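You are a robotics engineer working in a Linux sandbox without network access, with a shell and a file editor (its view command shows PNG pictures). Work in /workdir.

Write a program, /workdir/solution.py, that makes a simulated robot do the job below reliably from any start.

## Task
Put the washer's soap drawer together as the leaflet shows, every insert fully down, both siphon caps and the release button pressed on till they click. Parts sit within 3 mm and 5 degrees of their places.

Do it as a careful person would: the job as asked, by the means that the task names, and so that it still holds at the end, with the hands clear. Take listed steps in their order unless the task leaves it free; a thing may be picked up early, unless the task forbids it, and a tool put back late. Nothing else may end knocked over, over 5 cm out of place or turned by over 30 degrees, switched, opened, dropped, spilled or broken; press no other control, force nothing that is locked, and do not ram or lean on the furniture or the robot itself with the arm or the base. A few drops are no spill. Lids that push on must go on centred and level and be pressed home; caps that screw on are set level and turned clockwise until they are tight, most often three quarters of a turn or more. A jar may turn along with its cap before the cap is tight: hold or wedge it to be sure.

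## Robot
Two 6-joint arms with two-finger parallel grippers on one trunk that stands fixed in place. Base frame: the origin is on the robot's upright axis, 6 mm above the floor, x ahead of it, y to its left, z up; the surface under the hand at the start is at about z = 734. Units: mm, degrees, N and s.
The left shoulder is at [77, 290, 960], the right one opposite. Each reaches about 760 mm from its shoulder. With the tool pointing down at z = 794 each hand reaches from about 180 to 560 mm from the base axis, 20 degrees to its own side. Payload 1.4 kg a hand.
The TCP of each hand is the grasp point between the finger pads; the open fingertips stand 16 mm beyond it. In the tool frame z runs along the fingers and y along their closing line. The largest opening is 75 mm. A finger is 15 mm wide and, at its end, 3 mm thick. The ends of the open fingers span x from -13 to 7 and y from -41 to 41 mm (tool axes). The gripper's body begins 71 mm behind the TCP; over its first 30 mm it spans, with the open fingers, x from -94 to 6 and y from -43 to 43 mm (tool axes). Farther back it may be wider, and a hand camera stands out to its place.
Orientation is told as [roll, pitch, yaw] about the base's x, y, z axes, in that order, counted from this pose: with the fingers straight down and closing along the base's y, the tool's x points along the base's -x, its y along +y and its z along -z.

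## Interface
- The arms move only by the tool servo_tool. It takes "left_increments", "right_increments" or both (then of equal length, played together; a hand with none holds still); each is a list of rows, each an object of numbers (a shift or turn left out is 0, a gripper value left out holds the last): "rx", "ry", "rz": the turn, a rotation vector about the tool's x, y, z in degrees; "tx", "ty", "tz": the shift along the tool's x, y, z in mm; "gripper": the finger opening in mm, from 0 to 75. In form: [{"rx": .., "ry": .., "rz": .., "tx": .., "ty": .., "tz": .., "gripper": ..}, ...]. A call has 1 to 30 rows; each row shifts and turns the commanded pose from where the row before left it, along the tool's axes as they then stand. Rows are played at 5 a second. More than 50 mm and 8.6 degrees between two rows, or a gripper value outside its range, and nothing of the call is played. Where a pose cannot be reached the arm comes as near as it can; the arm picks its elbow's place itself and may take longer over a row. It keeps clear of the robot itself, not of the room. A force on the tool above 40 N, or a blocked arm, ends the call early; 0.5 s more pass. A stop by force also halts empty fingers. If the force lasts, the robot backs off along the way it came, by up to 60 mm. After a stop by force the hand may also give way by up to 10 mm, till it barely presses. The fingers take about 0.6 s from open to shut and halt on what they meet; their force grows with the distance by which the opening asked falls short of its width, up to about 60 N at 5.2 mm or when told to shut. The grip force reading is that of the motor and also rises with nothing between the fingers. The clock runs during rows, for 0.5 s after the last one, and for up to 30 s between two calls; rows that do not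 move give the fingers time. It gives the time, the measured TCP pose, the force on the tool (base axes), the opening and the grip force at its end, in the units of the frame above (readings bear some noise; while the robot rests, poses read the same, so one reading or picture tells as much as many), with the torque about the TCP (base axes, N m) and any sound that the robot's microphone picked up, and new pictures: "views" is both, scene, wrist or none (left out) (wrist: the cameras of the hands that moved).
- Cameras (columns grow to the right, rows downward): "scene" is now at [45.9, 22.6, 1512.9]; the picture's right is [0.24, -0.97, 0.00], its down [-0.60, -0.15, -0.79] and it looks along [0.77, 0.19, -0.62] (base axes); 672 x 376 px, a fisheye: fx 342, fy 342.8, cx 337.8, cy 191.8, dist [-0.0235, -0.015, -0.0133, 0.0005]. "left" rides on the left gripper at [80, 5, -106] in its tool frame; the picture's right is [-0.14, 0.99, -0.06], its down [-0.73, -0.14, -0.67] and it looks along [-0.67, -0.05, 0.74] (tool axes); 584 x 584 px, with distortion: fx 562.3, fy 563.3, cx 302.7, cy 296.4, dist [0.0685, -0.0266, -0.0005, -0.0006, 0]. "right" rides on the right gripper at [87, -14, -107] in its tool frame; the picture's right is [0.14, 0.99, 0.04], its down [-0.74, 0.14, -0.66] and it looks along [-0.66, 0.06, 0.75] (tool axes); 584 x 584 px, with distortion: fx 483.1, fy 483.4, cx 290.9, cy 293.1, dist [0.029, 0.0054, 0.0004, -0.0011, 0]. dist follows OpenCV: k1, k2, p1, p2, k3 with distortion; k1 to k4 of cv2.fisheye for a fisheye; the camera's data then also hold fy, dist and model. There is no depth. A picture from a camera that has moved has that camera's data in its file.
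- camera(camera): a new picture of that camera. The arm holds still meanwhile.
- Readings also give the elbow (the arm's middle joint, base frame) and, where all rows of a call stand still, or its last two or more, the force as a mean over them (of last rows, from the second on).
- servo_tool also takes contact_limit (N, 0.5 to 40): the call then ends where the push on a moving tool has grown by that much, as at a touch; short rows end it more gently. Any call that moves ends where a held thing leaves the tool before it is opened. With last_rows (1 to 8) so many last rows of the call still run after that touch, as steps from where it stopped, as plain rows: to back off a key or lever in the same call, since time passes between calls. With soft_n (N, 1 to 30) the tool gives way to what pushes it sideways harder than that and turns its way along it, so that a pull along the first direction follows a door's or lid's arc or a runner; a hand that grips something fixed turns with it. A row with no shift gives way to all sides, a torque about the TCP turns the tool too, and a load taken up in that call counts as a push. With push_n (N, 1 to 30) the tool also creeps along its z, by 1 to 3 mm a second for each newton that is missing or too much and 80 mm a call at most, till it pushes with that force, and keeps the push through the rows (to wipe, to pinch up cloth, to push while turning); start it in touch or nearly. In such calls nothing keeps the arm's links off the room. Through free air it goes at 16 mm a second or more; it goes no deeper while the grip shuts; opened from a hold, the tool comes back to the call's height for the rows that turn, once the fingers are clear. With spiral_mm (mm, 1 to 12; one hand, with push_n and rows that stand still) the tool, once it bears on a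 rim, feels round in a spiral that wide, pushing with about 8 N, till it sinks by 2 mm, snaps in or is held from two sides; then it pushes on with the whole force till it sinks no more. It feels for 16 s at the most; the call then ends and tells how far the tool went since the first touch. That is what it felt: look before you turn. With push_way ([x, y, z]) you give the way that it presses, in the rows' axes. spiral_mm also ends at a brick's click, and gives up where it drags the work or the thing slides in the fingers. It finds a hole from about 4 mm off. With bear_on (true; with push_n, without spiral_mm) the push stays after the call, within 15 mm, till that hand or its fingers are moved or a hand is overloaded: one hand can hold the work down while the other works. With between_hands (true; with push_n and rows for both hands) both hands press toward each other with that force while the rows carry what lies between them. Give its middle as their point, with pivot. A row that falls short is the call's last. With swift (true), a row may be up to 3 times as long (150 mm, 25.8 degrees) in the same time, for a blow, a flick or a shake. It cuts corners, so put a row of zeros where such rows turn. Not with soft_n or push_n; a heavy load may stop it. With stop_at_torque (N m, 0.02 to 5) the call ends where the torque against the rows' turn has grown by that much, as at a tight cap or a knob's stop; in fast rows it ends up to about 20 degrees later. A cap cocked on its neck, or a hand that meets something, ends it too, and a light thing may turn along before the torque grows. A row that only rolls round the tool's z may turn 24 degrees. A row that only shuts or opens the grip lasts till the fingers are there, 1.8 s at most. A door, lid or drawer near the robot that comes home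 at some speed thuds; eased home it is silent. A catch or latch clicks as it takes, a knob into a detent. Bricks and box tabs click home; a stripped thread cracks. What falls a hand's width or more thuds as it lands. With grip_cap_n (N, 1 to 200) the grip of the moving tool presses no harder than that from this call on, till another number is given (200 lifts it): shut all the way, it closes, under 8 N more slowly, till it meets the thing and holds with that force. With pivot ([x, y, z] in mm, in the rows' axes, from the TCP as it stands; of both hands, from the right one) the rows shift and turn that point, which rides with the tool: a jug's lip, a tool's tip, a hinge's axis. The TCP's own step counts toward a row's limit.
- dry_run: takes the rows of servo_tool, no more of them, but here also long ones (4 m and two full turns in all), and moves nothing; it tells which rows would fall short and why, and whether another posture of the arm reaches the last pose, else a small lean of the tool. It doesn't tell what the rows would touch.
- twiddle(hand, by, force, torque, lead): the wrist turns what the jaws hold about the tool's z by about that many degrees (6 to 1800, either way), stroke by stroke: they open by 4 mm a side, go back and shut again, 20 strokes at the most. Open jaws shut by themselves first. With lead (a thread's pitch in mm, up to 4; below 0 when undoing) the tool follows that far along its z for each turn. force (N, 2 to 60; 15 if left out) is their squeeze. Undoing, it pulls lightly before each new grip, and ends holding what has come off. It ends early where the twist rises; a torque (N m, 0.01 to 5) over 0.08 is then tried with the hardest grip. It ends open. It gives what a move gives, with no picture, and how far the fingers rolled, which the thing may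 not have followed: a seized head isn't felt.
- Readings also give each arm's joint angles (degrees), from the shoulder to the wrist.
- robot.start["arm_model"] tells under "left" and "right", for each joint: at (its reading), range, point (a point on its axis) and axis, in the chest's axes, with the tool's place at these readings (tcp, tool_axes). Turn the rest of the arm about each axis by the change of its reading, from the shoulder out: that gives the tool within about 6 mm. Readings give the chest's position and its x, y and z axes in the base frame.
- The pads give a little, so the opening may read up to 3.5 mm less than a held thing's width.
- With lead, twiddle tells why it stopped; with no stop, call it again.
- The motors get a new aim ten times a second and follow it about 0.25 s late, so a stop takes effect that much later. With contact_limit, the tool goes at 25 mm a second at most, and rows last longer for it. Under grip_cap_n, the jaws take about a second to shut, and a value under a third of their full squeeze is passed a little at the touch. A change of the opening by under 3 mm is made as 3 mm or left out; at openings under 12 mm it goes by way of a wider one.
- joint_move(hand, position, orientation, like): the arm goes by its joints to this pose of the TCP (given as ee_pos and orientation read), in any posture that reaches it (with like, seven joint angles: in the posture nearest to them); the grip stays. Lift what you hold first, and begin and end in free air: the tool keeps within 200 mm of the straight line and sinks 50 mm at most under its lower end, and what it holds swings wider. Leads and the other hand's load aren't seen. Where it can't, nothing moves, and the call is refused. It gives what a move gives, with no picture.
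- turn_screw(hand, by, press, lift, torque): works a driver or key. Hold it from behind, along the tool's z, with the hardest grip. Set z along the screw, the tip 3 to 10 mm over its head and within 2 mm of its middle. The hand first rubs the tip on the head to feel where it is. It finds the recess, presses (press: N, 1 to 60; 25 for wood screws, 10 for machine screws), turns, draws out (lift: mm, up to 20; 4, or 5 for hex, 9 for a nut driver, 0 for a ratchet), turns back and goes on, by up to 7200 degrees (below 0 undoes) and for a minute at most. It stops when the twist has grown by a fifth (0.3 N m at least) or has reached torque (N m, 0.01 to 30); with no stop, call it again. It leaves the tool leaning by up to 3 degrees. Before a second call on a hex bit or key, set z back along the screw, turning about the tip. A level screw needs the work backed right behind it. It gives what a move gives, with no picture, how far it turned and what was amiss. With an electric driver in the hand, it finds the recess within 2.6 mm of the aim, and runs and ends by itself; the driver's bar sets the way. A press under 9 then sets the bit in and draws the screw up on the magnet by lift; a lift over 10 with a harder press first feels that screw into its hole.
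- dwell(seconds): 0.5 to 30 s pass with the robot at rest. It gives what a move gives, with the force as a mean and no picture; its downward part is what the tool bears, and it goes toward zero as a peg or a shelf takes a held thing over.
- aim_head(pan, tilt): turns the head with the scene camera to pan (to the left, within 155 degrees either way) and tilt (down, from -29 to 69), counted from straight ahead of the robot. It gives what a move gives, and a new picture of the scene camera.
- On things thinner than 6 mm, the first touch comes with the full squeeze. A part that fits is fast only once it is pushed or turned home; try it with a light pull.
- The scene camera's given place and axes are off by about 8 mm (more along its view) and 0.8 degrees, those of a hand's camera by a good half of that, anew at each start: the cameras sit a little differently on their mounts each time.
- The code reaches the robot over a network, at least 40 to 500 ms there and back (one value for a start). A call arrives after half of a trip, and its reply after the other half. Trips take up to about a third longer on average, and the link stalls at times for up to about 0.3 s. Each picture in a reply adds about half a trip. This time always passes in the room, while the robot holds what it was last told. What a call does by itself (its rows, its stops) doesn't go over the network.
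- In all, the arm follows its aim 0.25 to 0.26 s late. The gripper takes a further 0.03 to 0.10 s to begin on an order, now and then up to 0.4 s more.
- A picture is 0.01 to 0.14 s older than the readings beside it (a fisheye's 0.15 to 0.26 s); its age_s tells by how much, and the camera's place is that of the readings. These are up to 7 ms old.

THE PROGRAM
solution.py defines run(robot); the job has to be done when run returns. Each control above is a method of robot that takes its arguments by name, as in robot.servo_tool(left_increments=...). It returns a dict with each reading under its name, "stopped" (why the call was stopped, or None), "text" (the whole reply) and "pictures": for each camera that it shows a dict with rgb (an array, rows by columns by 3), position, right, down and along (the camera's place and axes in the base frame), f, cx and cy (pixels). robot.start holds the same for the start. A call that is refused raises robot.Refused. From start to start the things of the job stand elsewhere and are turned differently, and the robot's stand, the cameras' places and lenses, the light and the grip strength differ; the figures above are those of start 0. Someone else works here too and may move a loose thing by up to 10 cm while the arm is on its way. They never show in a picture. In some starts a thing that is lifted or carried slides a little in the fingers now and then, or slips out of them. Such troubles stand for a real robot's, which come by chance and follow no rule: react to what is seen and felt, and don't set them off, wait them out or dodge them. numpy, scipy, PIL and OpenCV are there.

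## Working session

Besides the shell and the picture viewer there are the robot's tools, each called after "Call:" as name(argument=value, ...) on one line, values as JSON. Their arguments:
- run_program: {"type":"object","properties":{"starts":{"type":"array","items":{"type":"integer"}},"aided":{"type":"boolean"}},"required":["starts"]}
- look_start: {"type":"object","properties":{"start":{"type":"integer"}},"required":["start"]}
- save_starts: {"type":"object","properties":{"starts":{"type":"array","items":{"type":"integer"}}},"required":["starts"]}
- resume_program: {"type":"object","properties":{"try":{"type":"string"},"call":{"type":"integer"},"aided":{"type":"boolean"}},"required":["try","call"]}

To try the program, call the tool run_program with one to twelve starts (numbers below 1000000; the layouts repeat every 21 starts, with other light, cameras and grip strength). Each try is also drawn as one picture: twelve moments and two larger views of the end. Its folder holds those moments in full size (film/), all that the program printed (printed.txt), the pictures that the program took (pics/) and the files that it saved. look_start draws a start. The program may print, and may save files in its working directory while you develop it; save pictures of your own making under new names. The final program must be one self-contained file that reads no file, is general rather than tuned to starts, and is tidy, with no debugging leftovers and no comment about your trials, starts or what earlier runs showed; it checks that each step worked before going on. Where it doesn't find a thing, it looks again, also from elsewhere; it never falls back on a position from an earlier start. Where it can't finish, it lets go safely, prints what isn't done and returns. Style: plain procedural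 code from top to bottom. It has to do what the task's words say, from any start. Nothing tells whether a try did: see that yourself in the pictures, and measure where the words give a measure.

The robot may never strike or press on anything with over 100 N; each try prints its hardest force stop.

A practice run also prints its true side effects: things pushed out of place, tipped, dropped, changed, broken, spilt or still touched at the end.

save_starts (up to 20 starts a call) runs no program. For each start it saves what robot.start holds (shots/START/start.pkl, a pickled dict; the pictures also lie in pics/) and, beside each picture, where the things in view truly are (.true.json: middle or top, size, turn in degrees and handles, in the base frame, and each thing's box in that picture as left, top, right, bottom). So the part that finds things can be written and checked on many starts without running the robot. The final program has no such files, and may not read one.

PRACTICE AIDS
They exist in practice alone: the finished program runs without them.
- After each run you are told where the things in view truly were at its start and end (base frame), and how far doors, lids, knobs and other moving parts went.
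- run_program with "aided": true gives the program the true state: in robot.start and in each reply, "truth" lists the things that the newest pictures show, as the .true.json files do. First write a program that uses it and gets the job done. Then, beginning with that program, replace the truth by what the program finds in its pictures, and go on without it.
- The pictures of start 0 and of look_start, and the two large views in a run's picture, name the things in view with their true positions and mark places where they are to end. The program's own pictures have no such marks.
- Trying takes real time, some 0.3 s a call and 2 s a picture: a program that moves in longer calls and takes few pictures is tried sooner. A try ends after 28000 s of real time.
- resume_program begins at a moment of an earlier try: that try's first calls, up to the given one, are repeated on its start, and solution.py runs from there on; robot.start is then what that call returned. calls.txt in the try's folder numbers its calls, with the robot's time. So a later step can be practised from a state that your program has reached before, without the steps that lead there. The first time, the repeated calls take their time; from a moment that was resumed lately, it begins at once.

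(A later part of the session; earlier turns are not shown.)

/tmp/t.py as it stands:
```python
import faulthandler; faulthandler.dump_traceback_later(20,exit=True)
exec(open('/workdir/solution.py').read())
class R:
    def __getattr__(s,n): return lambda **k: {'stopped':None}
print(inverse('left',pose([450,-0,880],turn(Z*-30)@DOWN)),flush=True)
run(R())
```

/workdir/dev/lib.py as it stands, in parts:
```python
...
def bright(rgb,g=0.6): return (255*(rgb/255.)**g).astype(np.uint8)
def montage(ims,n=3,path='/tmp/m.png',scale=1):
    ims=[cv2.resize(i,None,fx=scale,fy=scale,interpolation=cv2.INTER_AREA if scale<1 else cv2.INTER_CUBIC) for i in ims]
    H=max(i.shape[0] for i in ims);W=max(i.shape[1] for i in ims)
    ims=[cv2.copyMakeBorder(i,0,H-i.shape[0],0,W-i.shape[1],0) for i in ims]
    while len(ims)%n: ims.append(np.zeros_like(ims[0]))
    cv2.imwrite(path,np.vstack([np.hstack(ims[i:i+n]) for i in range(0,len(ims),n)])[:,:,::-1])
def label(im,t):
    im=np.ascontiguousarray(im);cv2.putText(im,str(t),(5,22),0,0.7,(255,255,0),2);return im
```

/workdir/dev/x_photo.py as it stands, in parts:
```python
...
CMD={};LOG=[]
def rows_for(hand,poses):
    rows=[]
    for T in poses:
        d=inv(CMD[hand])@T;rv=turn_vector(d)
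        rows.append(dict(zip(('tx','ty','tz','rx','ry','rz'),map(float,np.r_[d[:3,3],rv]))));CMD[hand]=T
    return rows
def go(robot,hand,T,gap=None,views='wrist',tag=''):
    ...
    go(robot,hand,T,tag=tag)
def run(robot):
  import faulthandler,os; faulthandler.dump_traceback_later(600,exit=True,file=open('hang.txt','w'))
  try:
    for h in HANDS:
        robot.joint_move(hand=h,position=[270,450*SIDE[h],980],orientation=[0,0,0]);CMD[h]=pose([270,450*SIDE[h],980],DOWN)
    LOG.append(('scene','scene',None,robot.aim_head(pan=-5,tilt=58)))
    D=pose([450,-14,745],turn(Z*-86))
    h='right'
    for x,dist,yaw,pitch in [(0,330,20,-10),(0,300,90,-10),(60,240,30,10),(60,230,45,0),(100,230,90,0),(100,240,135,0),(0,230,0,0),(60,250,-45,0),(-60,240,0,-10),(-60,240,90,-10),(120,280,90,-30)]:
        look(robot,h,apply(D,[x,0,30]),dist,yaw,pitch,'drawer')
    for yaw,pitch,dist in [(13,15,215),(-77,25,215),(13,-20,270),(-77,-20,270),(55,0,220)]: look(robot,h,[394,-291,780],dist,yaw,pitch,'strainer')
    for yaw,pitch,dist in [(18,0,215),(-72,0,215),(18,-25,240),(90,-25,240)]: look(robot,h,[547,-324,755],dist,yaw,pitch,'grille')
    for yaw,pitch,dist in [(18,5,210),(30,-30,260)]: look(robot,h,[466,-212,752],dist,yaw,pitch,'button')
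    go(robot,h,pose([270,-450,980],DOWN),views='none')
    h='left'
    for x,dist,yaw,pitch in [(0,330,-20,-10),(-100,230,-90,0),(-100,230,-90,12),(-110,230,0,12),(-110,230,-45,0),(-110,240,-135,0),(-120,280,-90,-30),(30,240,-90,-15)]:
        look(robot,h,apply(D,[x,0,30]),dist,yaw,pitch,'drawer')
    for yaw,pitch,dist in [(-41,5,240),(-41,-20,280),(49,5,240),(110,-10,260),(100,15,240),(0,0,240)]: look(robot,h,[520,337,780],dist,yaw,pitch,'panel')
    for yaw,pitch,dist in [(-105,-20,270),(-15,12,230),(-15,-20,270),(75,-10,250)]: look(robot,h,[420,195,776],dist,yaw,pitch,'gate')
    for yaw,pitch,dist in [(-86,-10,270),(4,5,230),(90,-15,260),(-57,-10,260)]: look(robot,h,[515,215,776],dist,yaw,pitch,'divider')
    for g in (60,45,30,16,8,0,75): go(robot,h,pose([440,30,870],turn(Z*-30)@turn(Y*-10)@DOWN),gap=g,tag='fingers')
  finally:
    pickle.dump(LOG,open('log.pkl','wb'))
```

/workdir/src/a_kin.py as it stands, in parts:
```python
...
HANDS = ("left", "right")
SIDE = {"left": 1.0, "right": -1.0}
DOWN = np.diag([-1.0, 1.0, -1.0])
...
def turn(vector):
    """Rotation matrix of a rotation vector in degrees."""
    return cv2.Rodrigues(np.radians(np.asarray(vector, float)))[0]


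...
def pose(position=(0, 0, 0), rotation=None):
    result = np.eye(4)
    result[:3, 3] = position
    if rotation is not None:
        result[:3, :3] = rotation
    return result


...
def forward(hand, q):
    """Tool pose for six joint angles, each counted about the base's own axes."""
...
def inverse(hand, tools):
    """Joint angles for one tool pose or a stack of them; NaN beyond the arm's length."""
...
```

View /tmp/m.png

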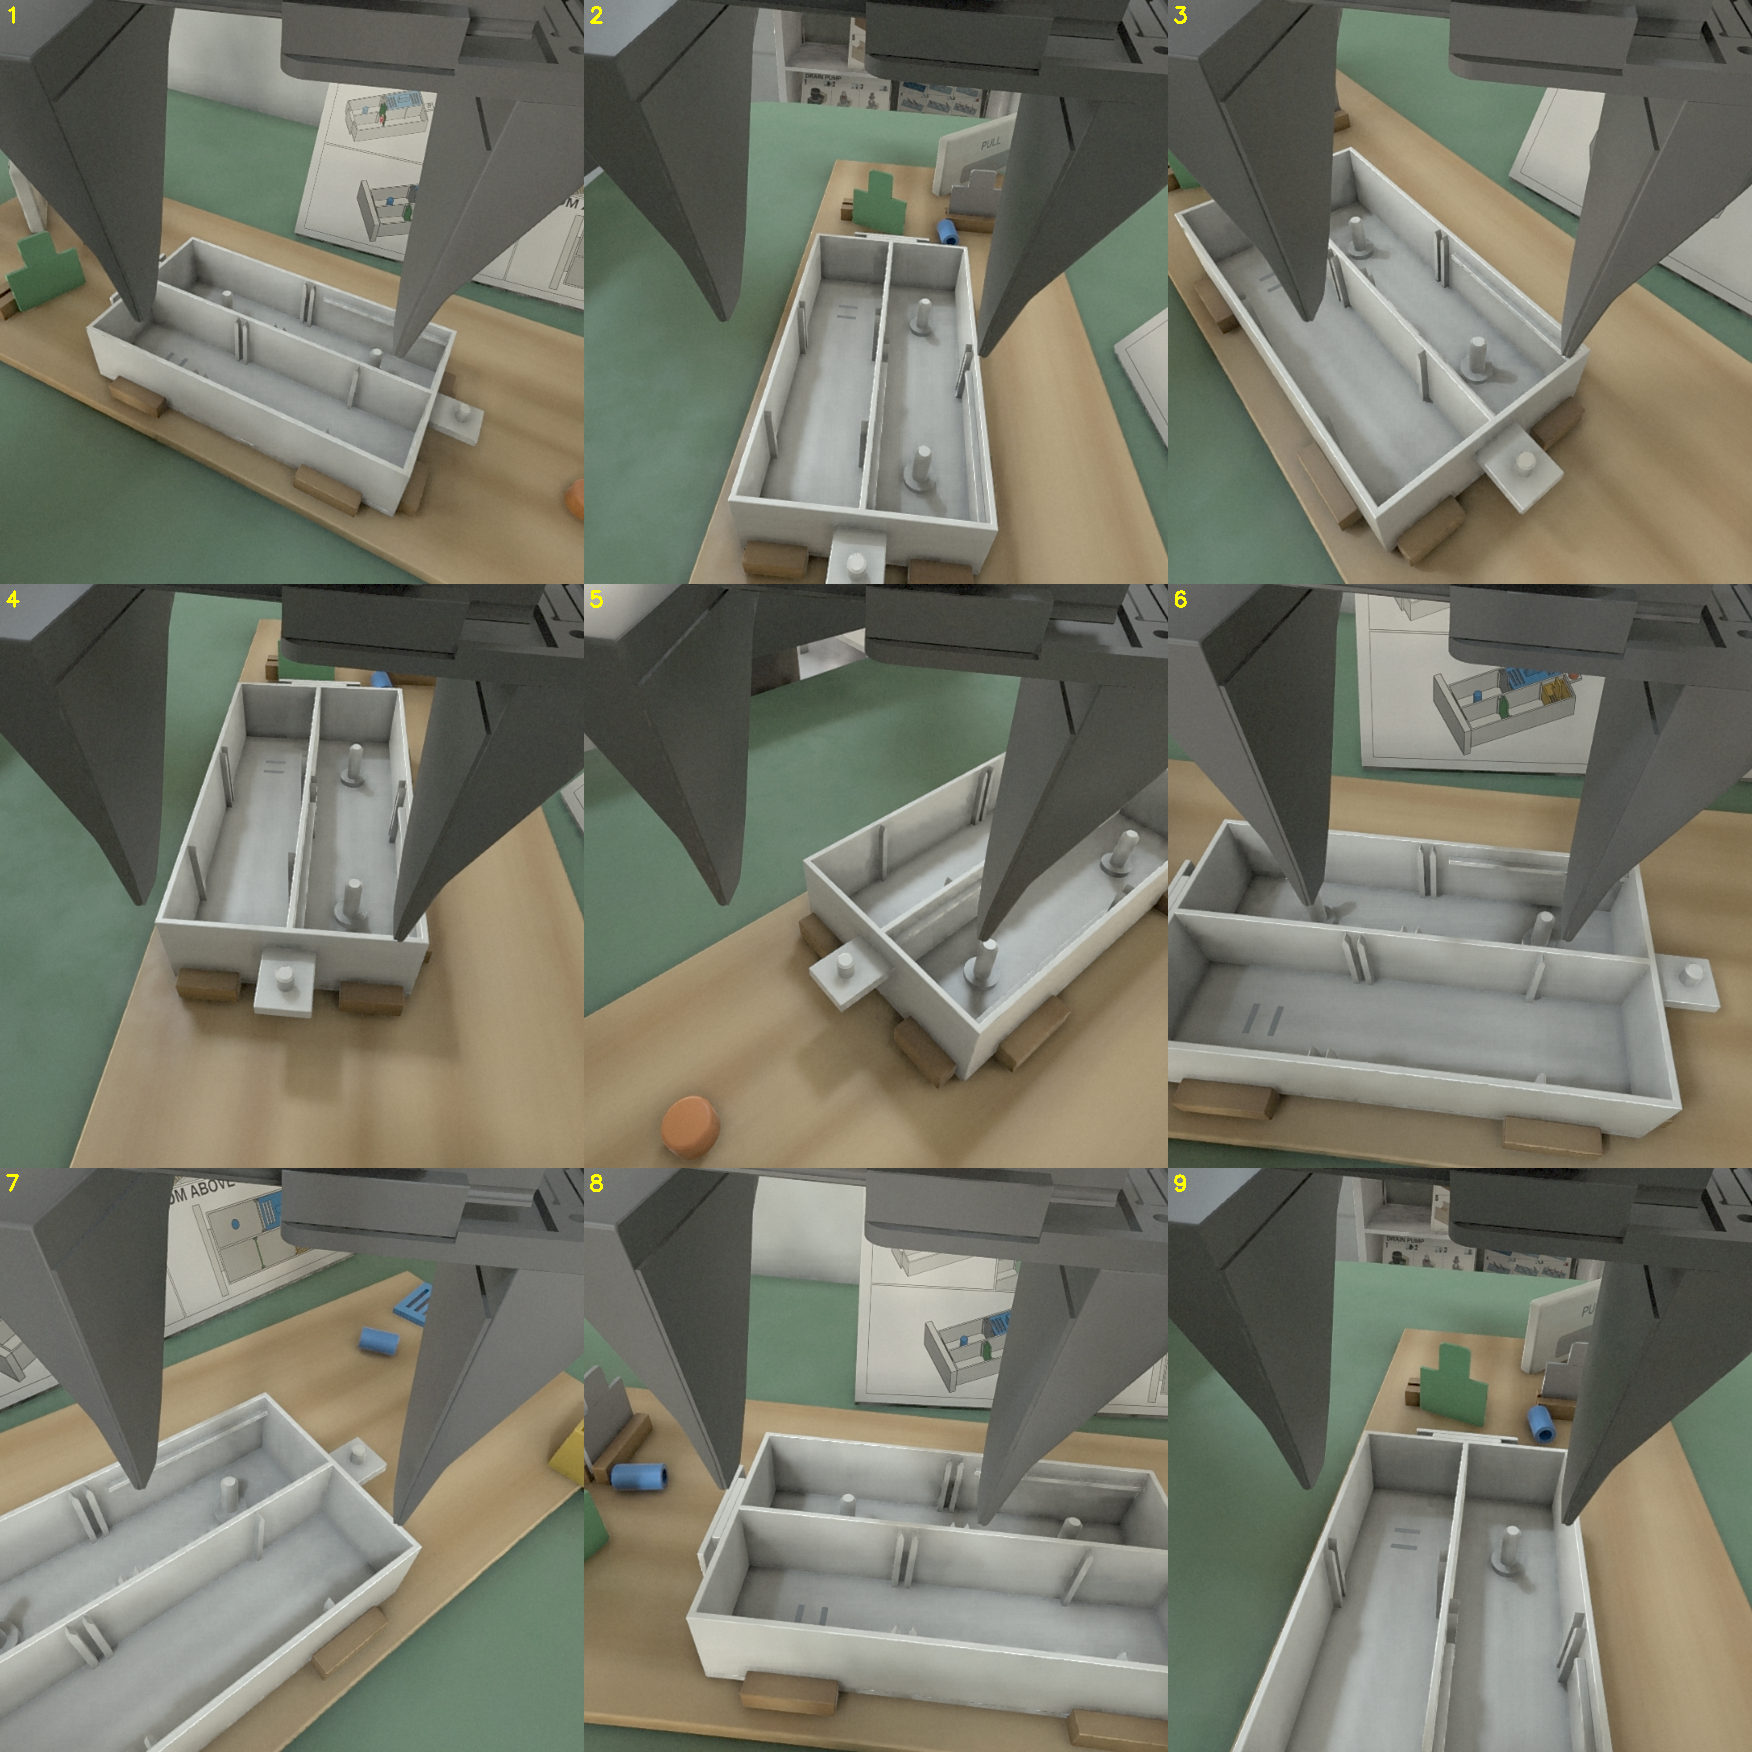

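View /tmp/m2.png

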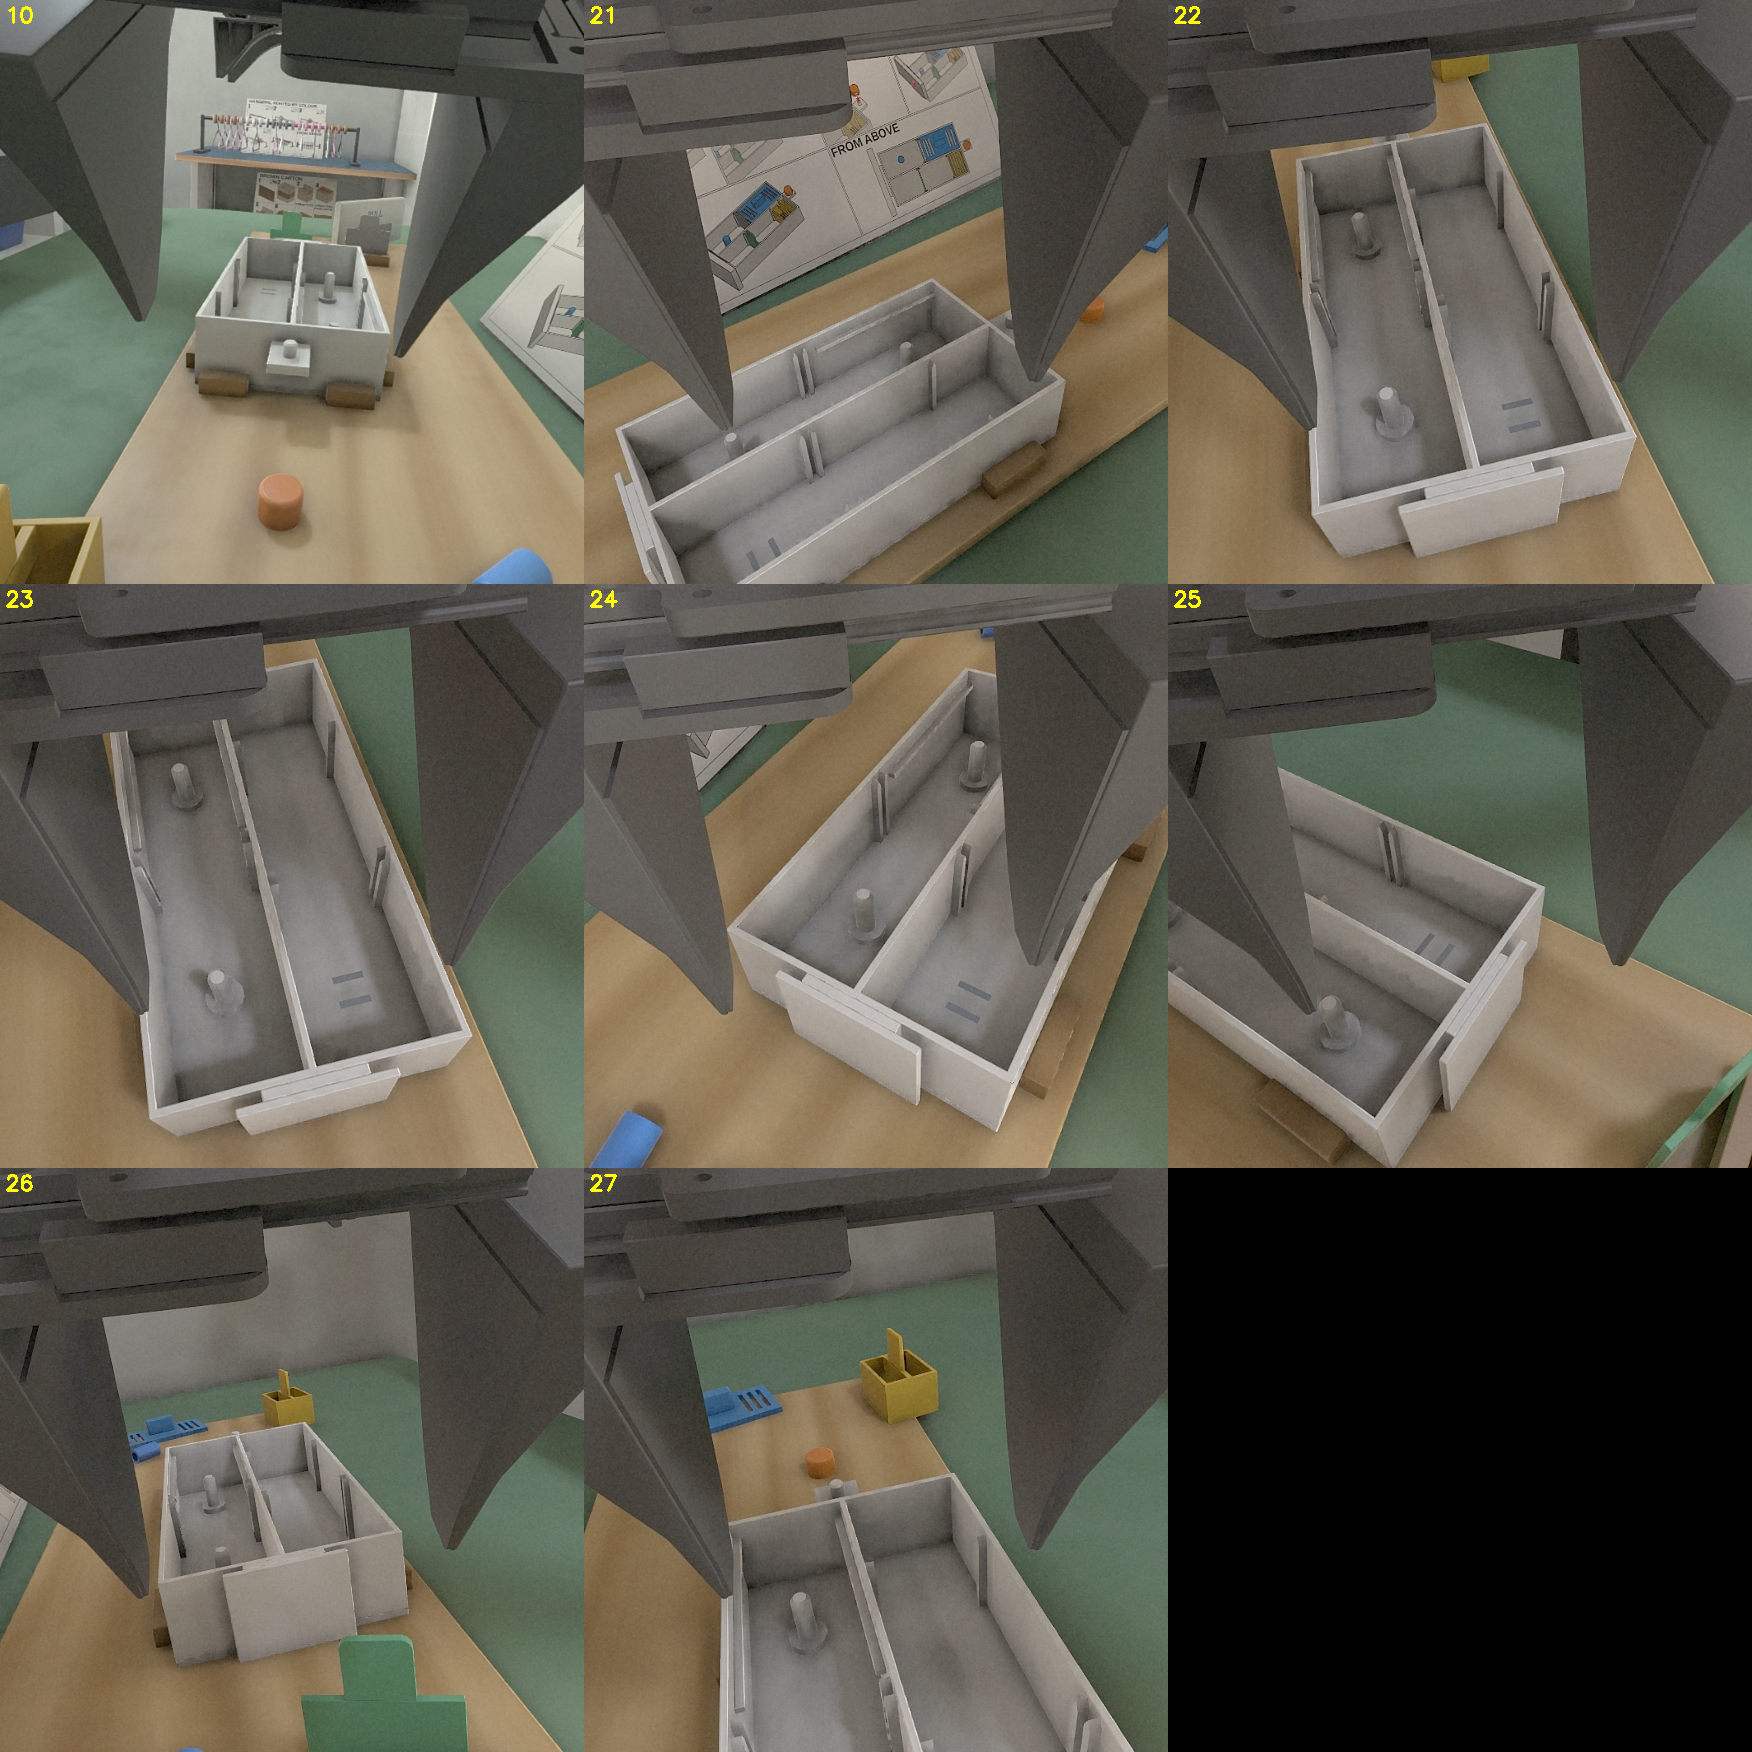

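```bash
cd /workdir; python3 -c "
import sys;sys.path.insert(0,'dev')
from lib import *
L=[l for l in pickle.load(open('runs/007_start0/log.pkl','rb')) if l[0]]
I=[label(bright(l[3]['pictures'][l[1]]['rgb'])[::-1,::-1][190:],i) for i,l in enumerate(L)]
montage([I[i] for i in (11,13,14,17,18,28,29,30,31,32,34,36,37,38,39)])
"
```

```text
(no output)
```

View /tmp/m.png

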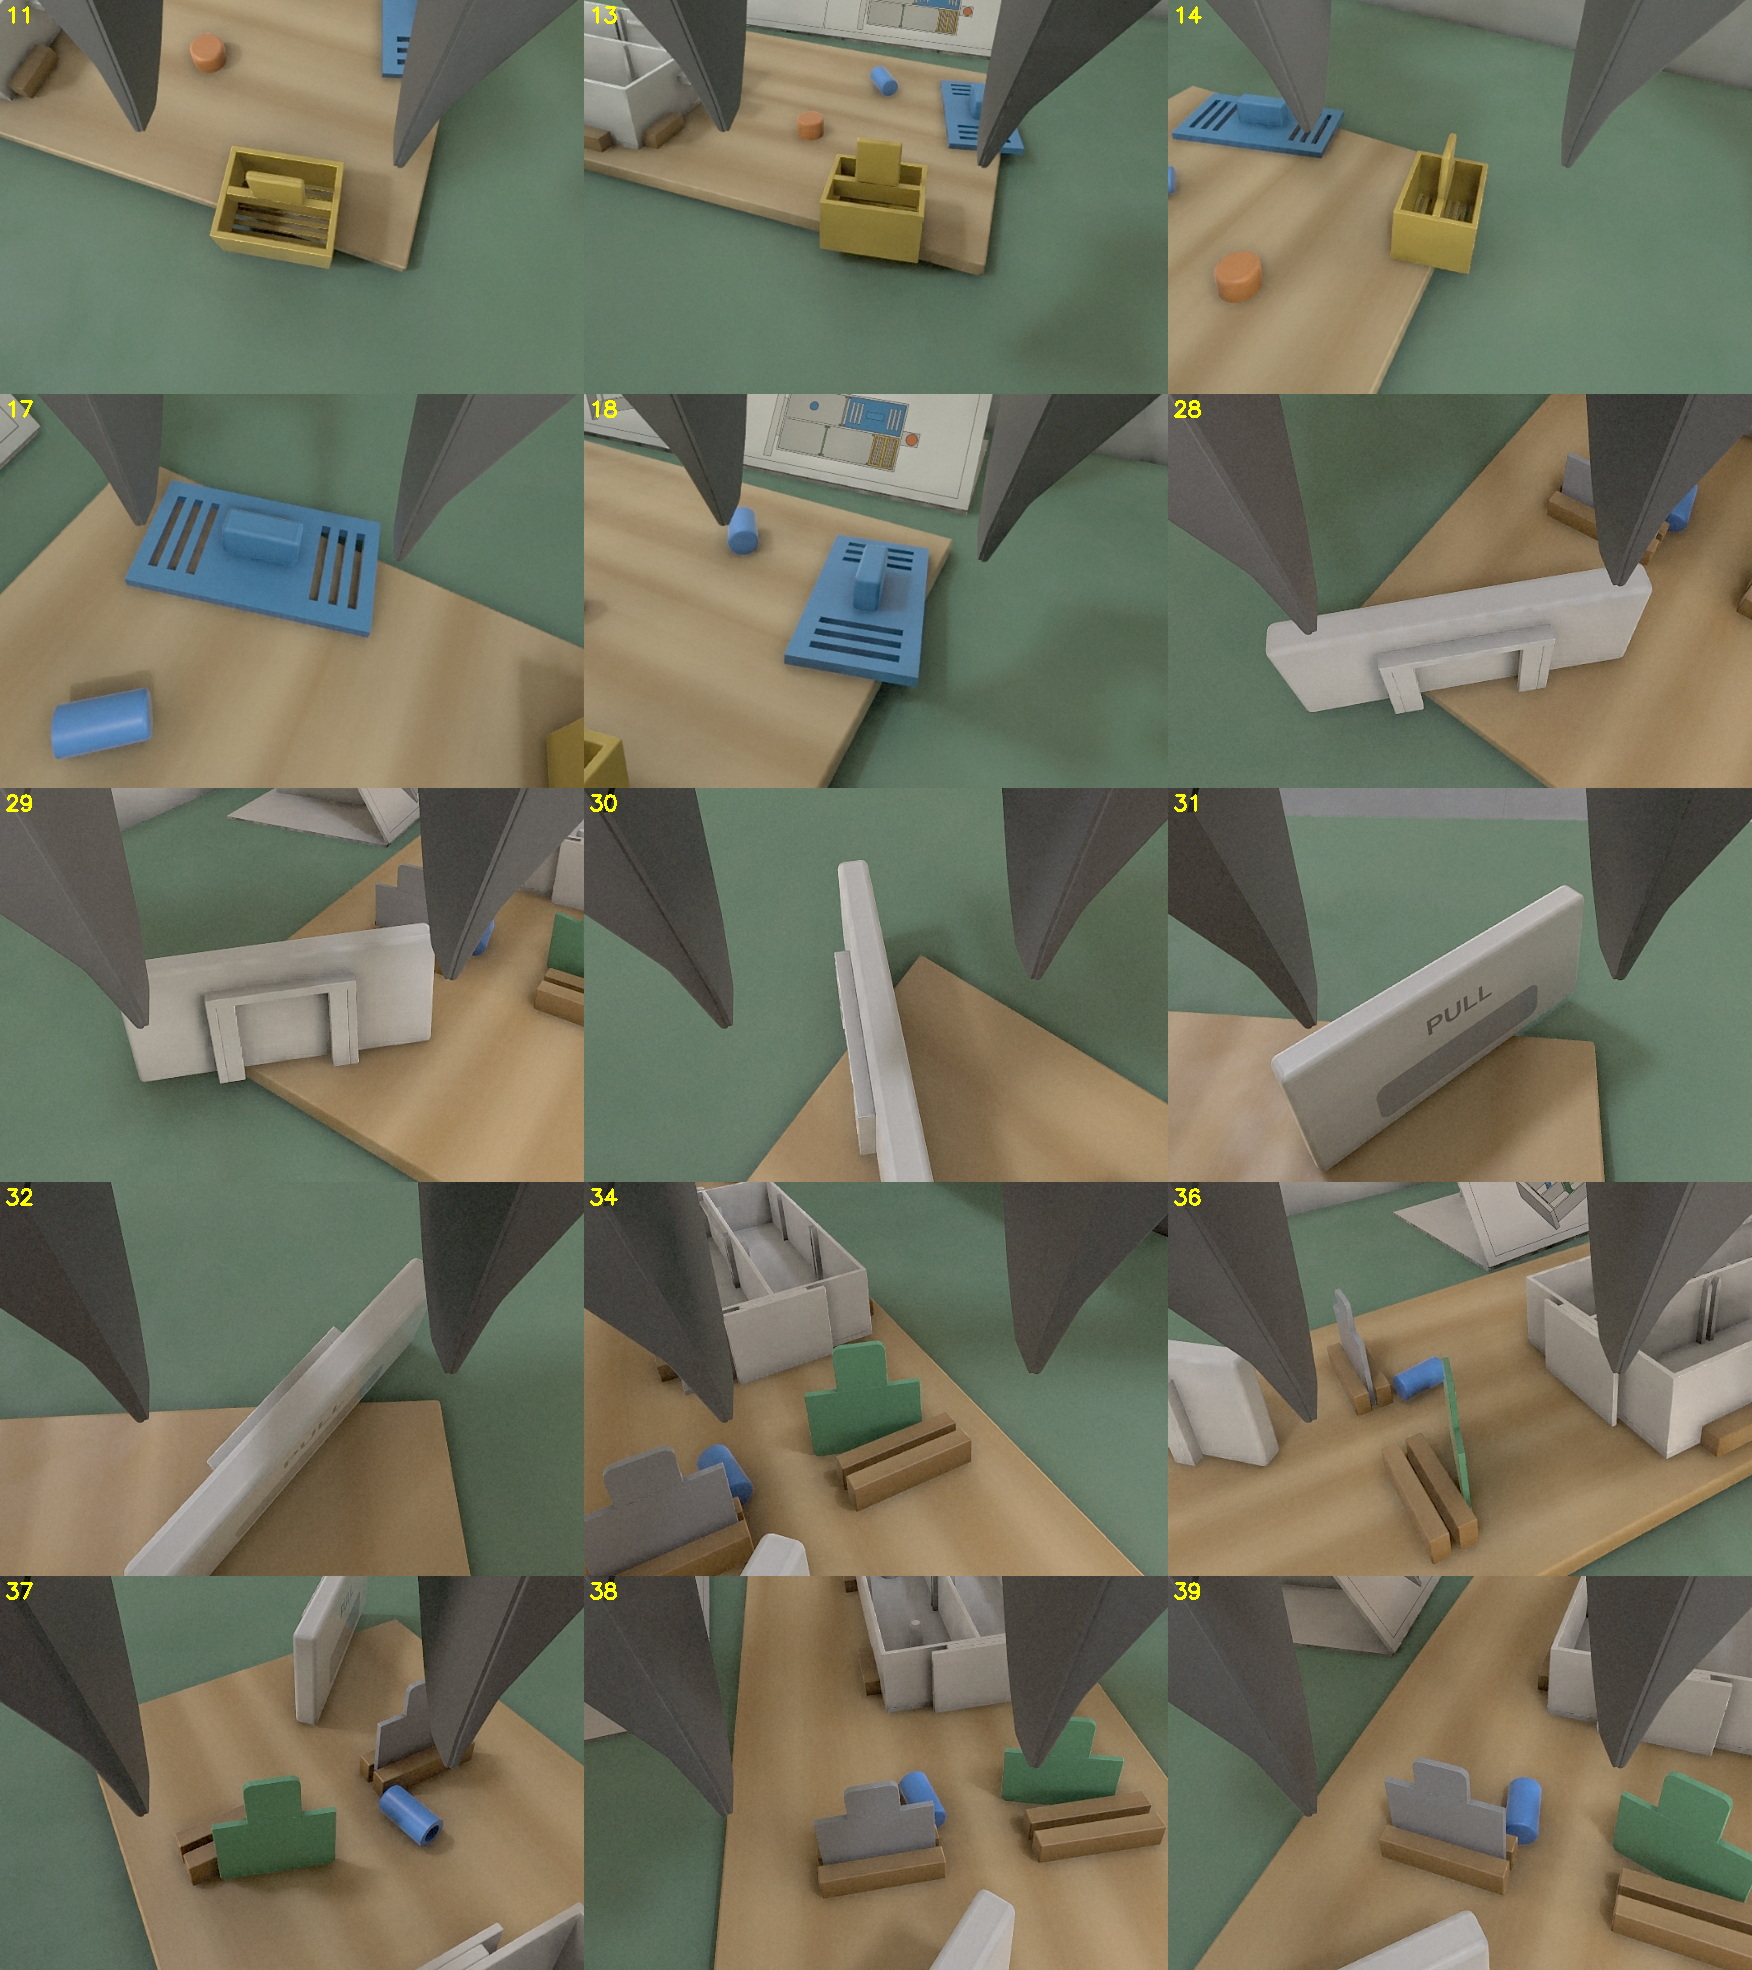

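```bash
cd /workdir
python3 - <<'E'
s=open('dev/x_photo.py').read()
s=s[:s.index("def run(robot)")]+'''
def sendq(robot,hand,qs,tag):
    r=robot.servo_tool(**{hand+'_increments':rows_for(hand,[forward(hand,q) for q in qs])})
    LOG.append((tag,hand,CMD[hand],r));r.pop('truth',0);return r
def run(robot):
  import faulthandler; faulthandler.dump_traceback_later(900,exit=True,file=open('hang.txt','w'))
  try:
    for h in HANDS:
        robot.joint_move(hand=h,position=[270,450*SIDE[h],980],orientation=[0,0,0]);CMD[h]=pose([270,450*SIDE[h],980],DOWN)
    go(robot,'left',pose([330,110,960],turn(Z*-90)@turn(Y*-62)@DOWN),views='none')
    for yaw,g in [(0,75),(45,75),(90,75),(90,30),(90,0),(135,0),(-45,0),(-80,0),(-80,75)]:
        go(robot,'right',pose([330,-80,900],turn(Z*yaw)@DOWN),gap=g,tag='posed')
        LOG.append(('grip','left',None,robot.camera(camera='left')))
    go(robot,'left',pose([330,150,1000],turn(Z*-90)@turn(Y*-62)@DOWN),views='none')
    for yaw,g in [(0,75),(90,75)]:
        go(robot,'right',pose([330,-280,880],turn(Z*yaw)@DOWN),gap=g,tag='posed')
        LOG.append(('grip','left',None,robot.camera(camera='left')))
    go(robot,'left',pose([270,450,980],DOWN),views='none')
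    h='right'
    for T in (pose([480,-80,850],turn(Z*20)@turn(Y*-10)@DOWN),pose([400,-250,860],DOWN)):
        go(robot,h,T,views='none');q=inverse(h,T)
        for a in np.r_[np.arange(1,13),np.arange(11,-13,-1),np.arange(-11,1)]*0.25: sendq(robot,h,[q+a*np.array([.6,1,-1,.6,.6,.6])],'ramp')
        rng=np.random.default_rng(0)
        for k in range(16):
            g=q+rng.uniform(-1.5,1.5,6);A=np.array([.6,1.7,1.3,.9,.7,.7])*np.array([1,1,-1,1,1,1])
            n=(6,10,14,20)[k%4];rep=1
            sendq(robot,h,[g]*2,'plain')
            sendq(robot,h,[g+A*(-1)**i*(1.5-1.0*i/n) for i in range(n)]+[g],'dither%d'%n)
  finally:
    pickle.dump(LOG,open('log.pkl','wb'))
'''
open('dev/x_grip.py','w').write(s)
E
cat src/a_kin.py dev/x_grip.py > solution.py; cd /tmp; timeout 60 python3 -u t.py 2>&1 | tail; python3 -c "
import pickle
exec(open('/workdir/src/a_kin.py').read())
for l in pickle.load(open('/tmp/log.pkl','rb'))[:27]:
    if l[2] is not None: print(l[1],inverse(l[1],l[2]).round())
"
```

```text
[-36.94871819          nan          nan          nan  -0.
   6.94871819]
left [-13.  -3. 124.  35. -59. -63.]
right [ 35.  26.  90.  63.  -0. -35.]
right [40. 28. 87. 64. -0.  5.]
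right [44. 25. 92. 63. -0. 46.]
right [44. 25. 92. 63. -0. 46.]
right [44. 25. 92. 63. -0. 46.]
right [ 46.  19. 101.  60.  -0.  89.]
right [ 32.  20.  99.  61.  -0. -77.]
right [  32.   15.  106.   59.   -0. -112.]
right [  32.   15.  106.   59.   -0. -112.]
left [ -5.  -2. 114.  59. -62. -79.]
right [  4.  13. 113.  54.  -0.  -4.]
right [ 13.   6. 122.  52.  -0.  77.]
left [ 31.   5.  99.  76.  -0. -31.]
right [27. 51. 60. 59. -1. -7.]
right [28. 51. 60. 59. -1. -7.]
```

Call:
run_program(starts=[21])

```text
start 21: the program ran to its end; ended at 262 s after 189 calls; force stops 0; side effects: none; picture: runs/008_start21/film.png
truly, at the start (base frame, mm): grey divider middle [515.0, 222.0, 784.0], turned -86.0 degrees; green liquid gate middle [420.0, 195.0, 784.0], turned -105.0 degrees; yellow strainer middle [394.0, -291.0, 784.0], turned 13.0 degrees; blue grille middle [547.0, -324.0, 764.0], turned 18.0 degrees; front panel middle [520.0, 337.0, 786.0], turned 139.0 degrees; blue siphon cap middle [489.0, 191.0, 761.0], turned 123.0 degrees; blue siphon cap middle [555.0, -238.0, 761.0], turned -161.0 degrees; orange release button middle [466.0, -212.0, 760.0], turned -131.0 degrees
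truly, at the end (base frame, mm): grey divider middle [515.0, 222.0, 784.0], turned -86.0 degrees; green liquid gate middle [420.0, 195.0, 784.0], turned -105.0 degrees; yellow strainer middle [394.0, -291.0, 784.0], turned 13.0 degrees; blue grille middle [547.0, -324.0, 764.0], turned 18.0 degrees; front panel middle [520.0, 337.0, 786.0], turned 139.0 degrees; blue siphon cap middle [555.0, -238.0, 761.0], turned -161.0 degrees; orange release button middle [466.0, -212.0, 760.0], turned -131.0 degrees; soap drawer middle [450.0, -14.0, 777.0], turned -86.0 degrees; drawer work board middle [489.0, 0.0, 754.0], turned -86.0 degrees; soap drawer leaflet middle [753.0, -112.0, 873.0], turned -81.0 degrees
```

```bash
cd /workdir; rm /tmp/m.png; python3 -c "
import sys;sys.path.insert(0,'dev')
from lib import *
L=[l for l in pickle.load(open('runs/008_start21/log.pkl','rb')) if l[0]=='grip']
I=[label(bright(l[3]['pictures'][l[1]]['rgb'],0.45)[::-1,::-1],i) for i,l in enumerate(L)]
montage([I[i] for i in (0,1,2,4,7,8,9,10)],4,scale=0.8)
"
```

```text
(no output)
```

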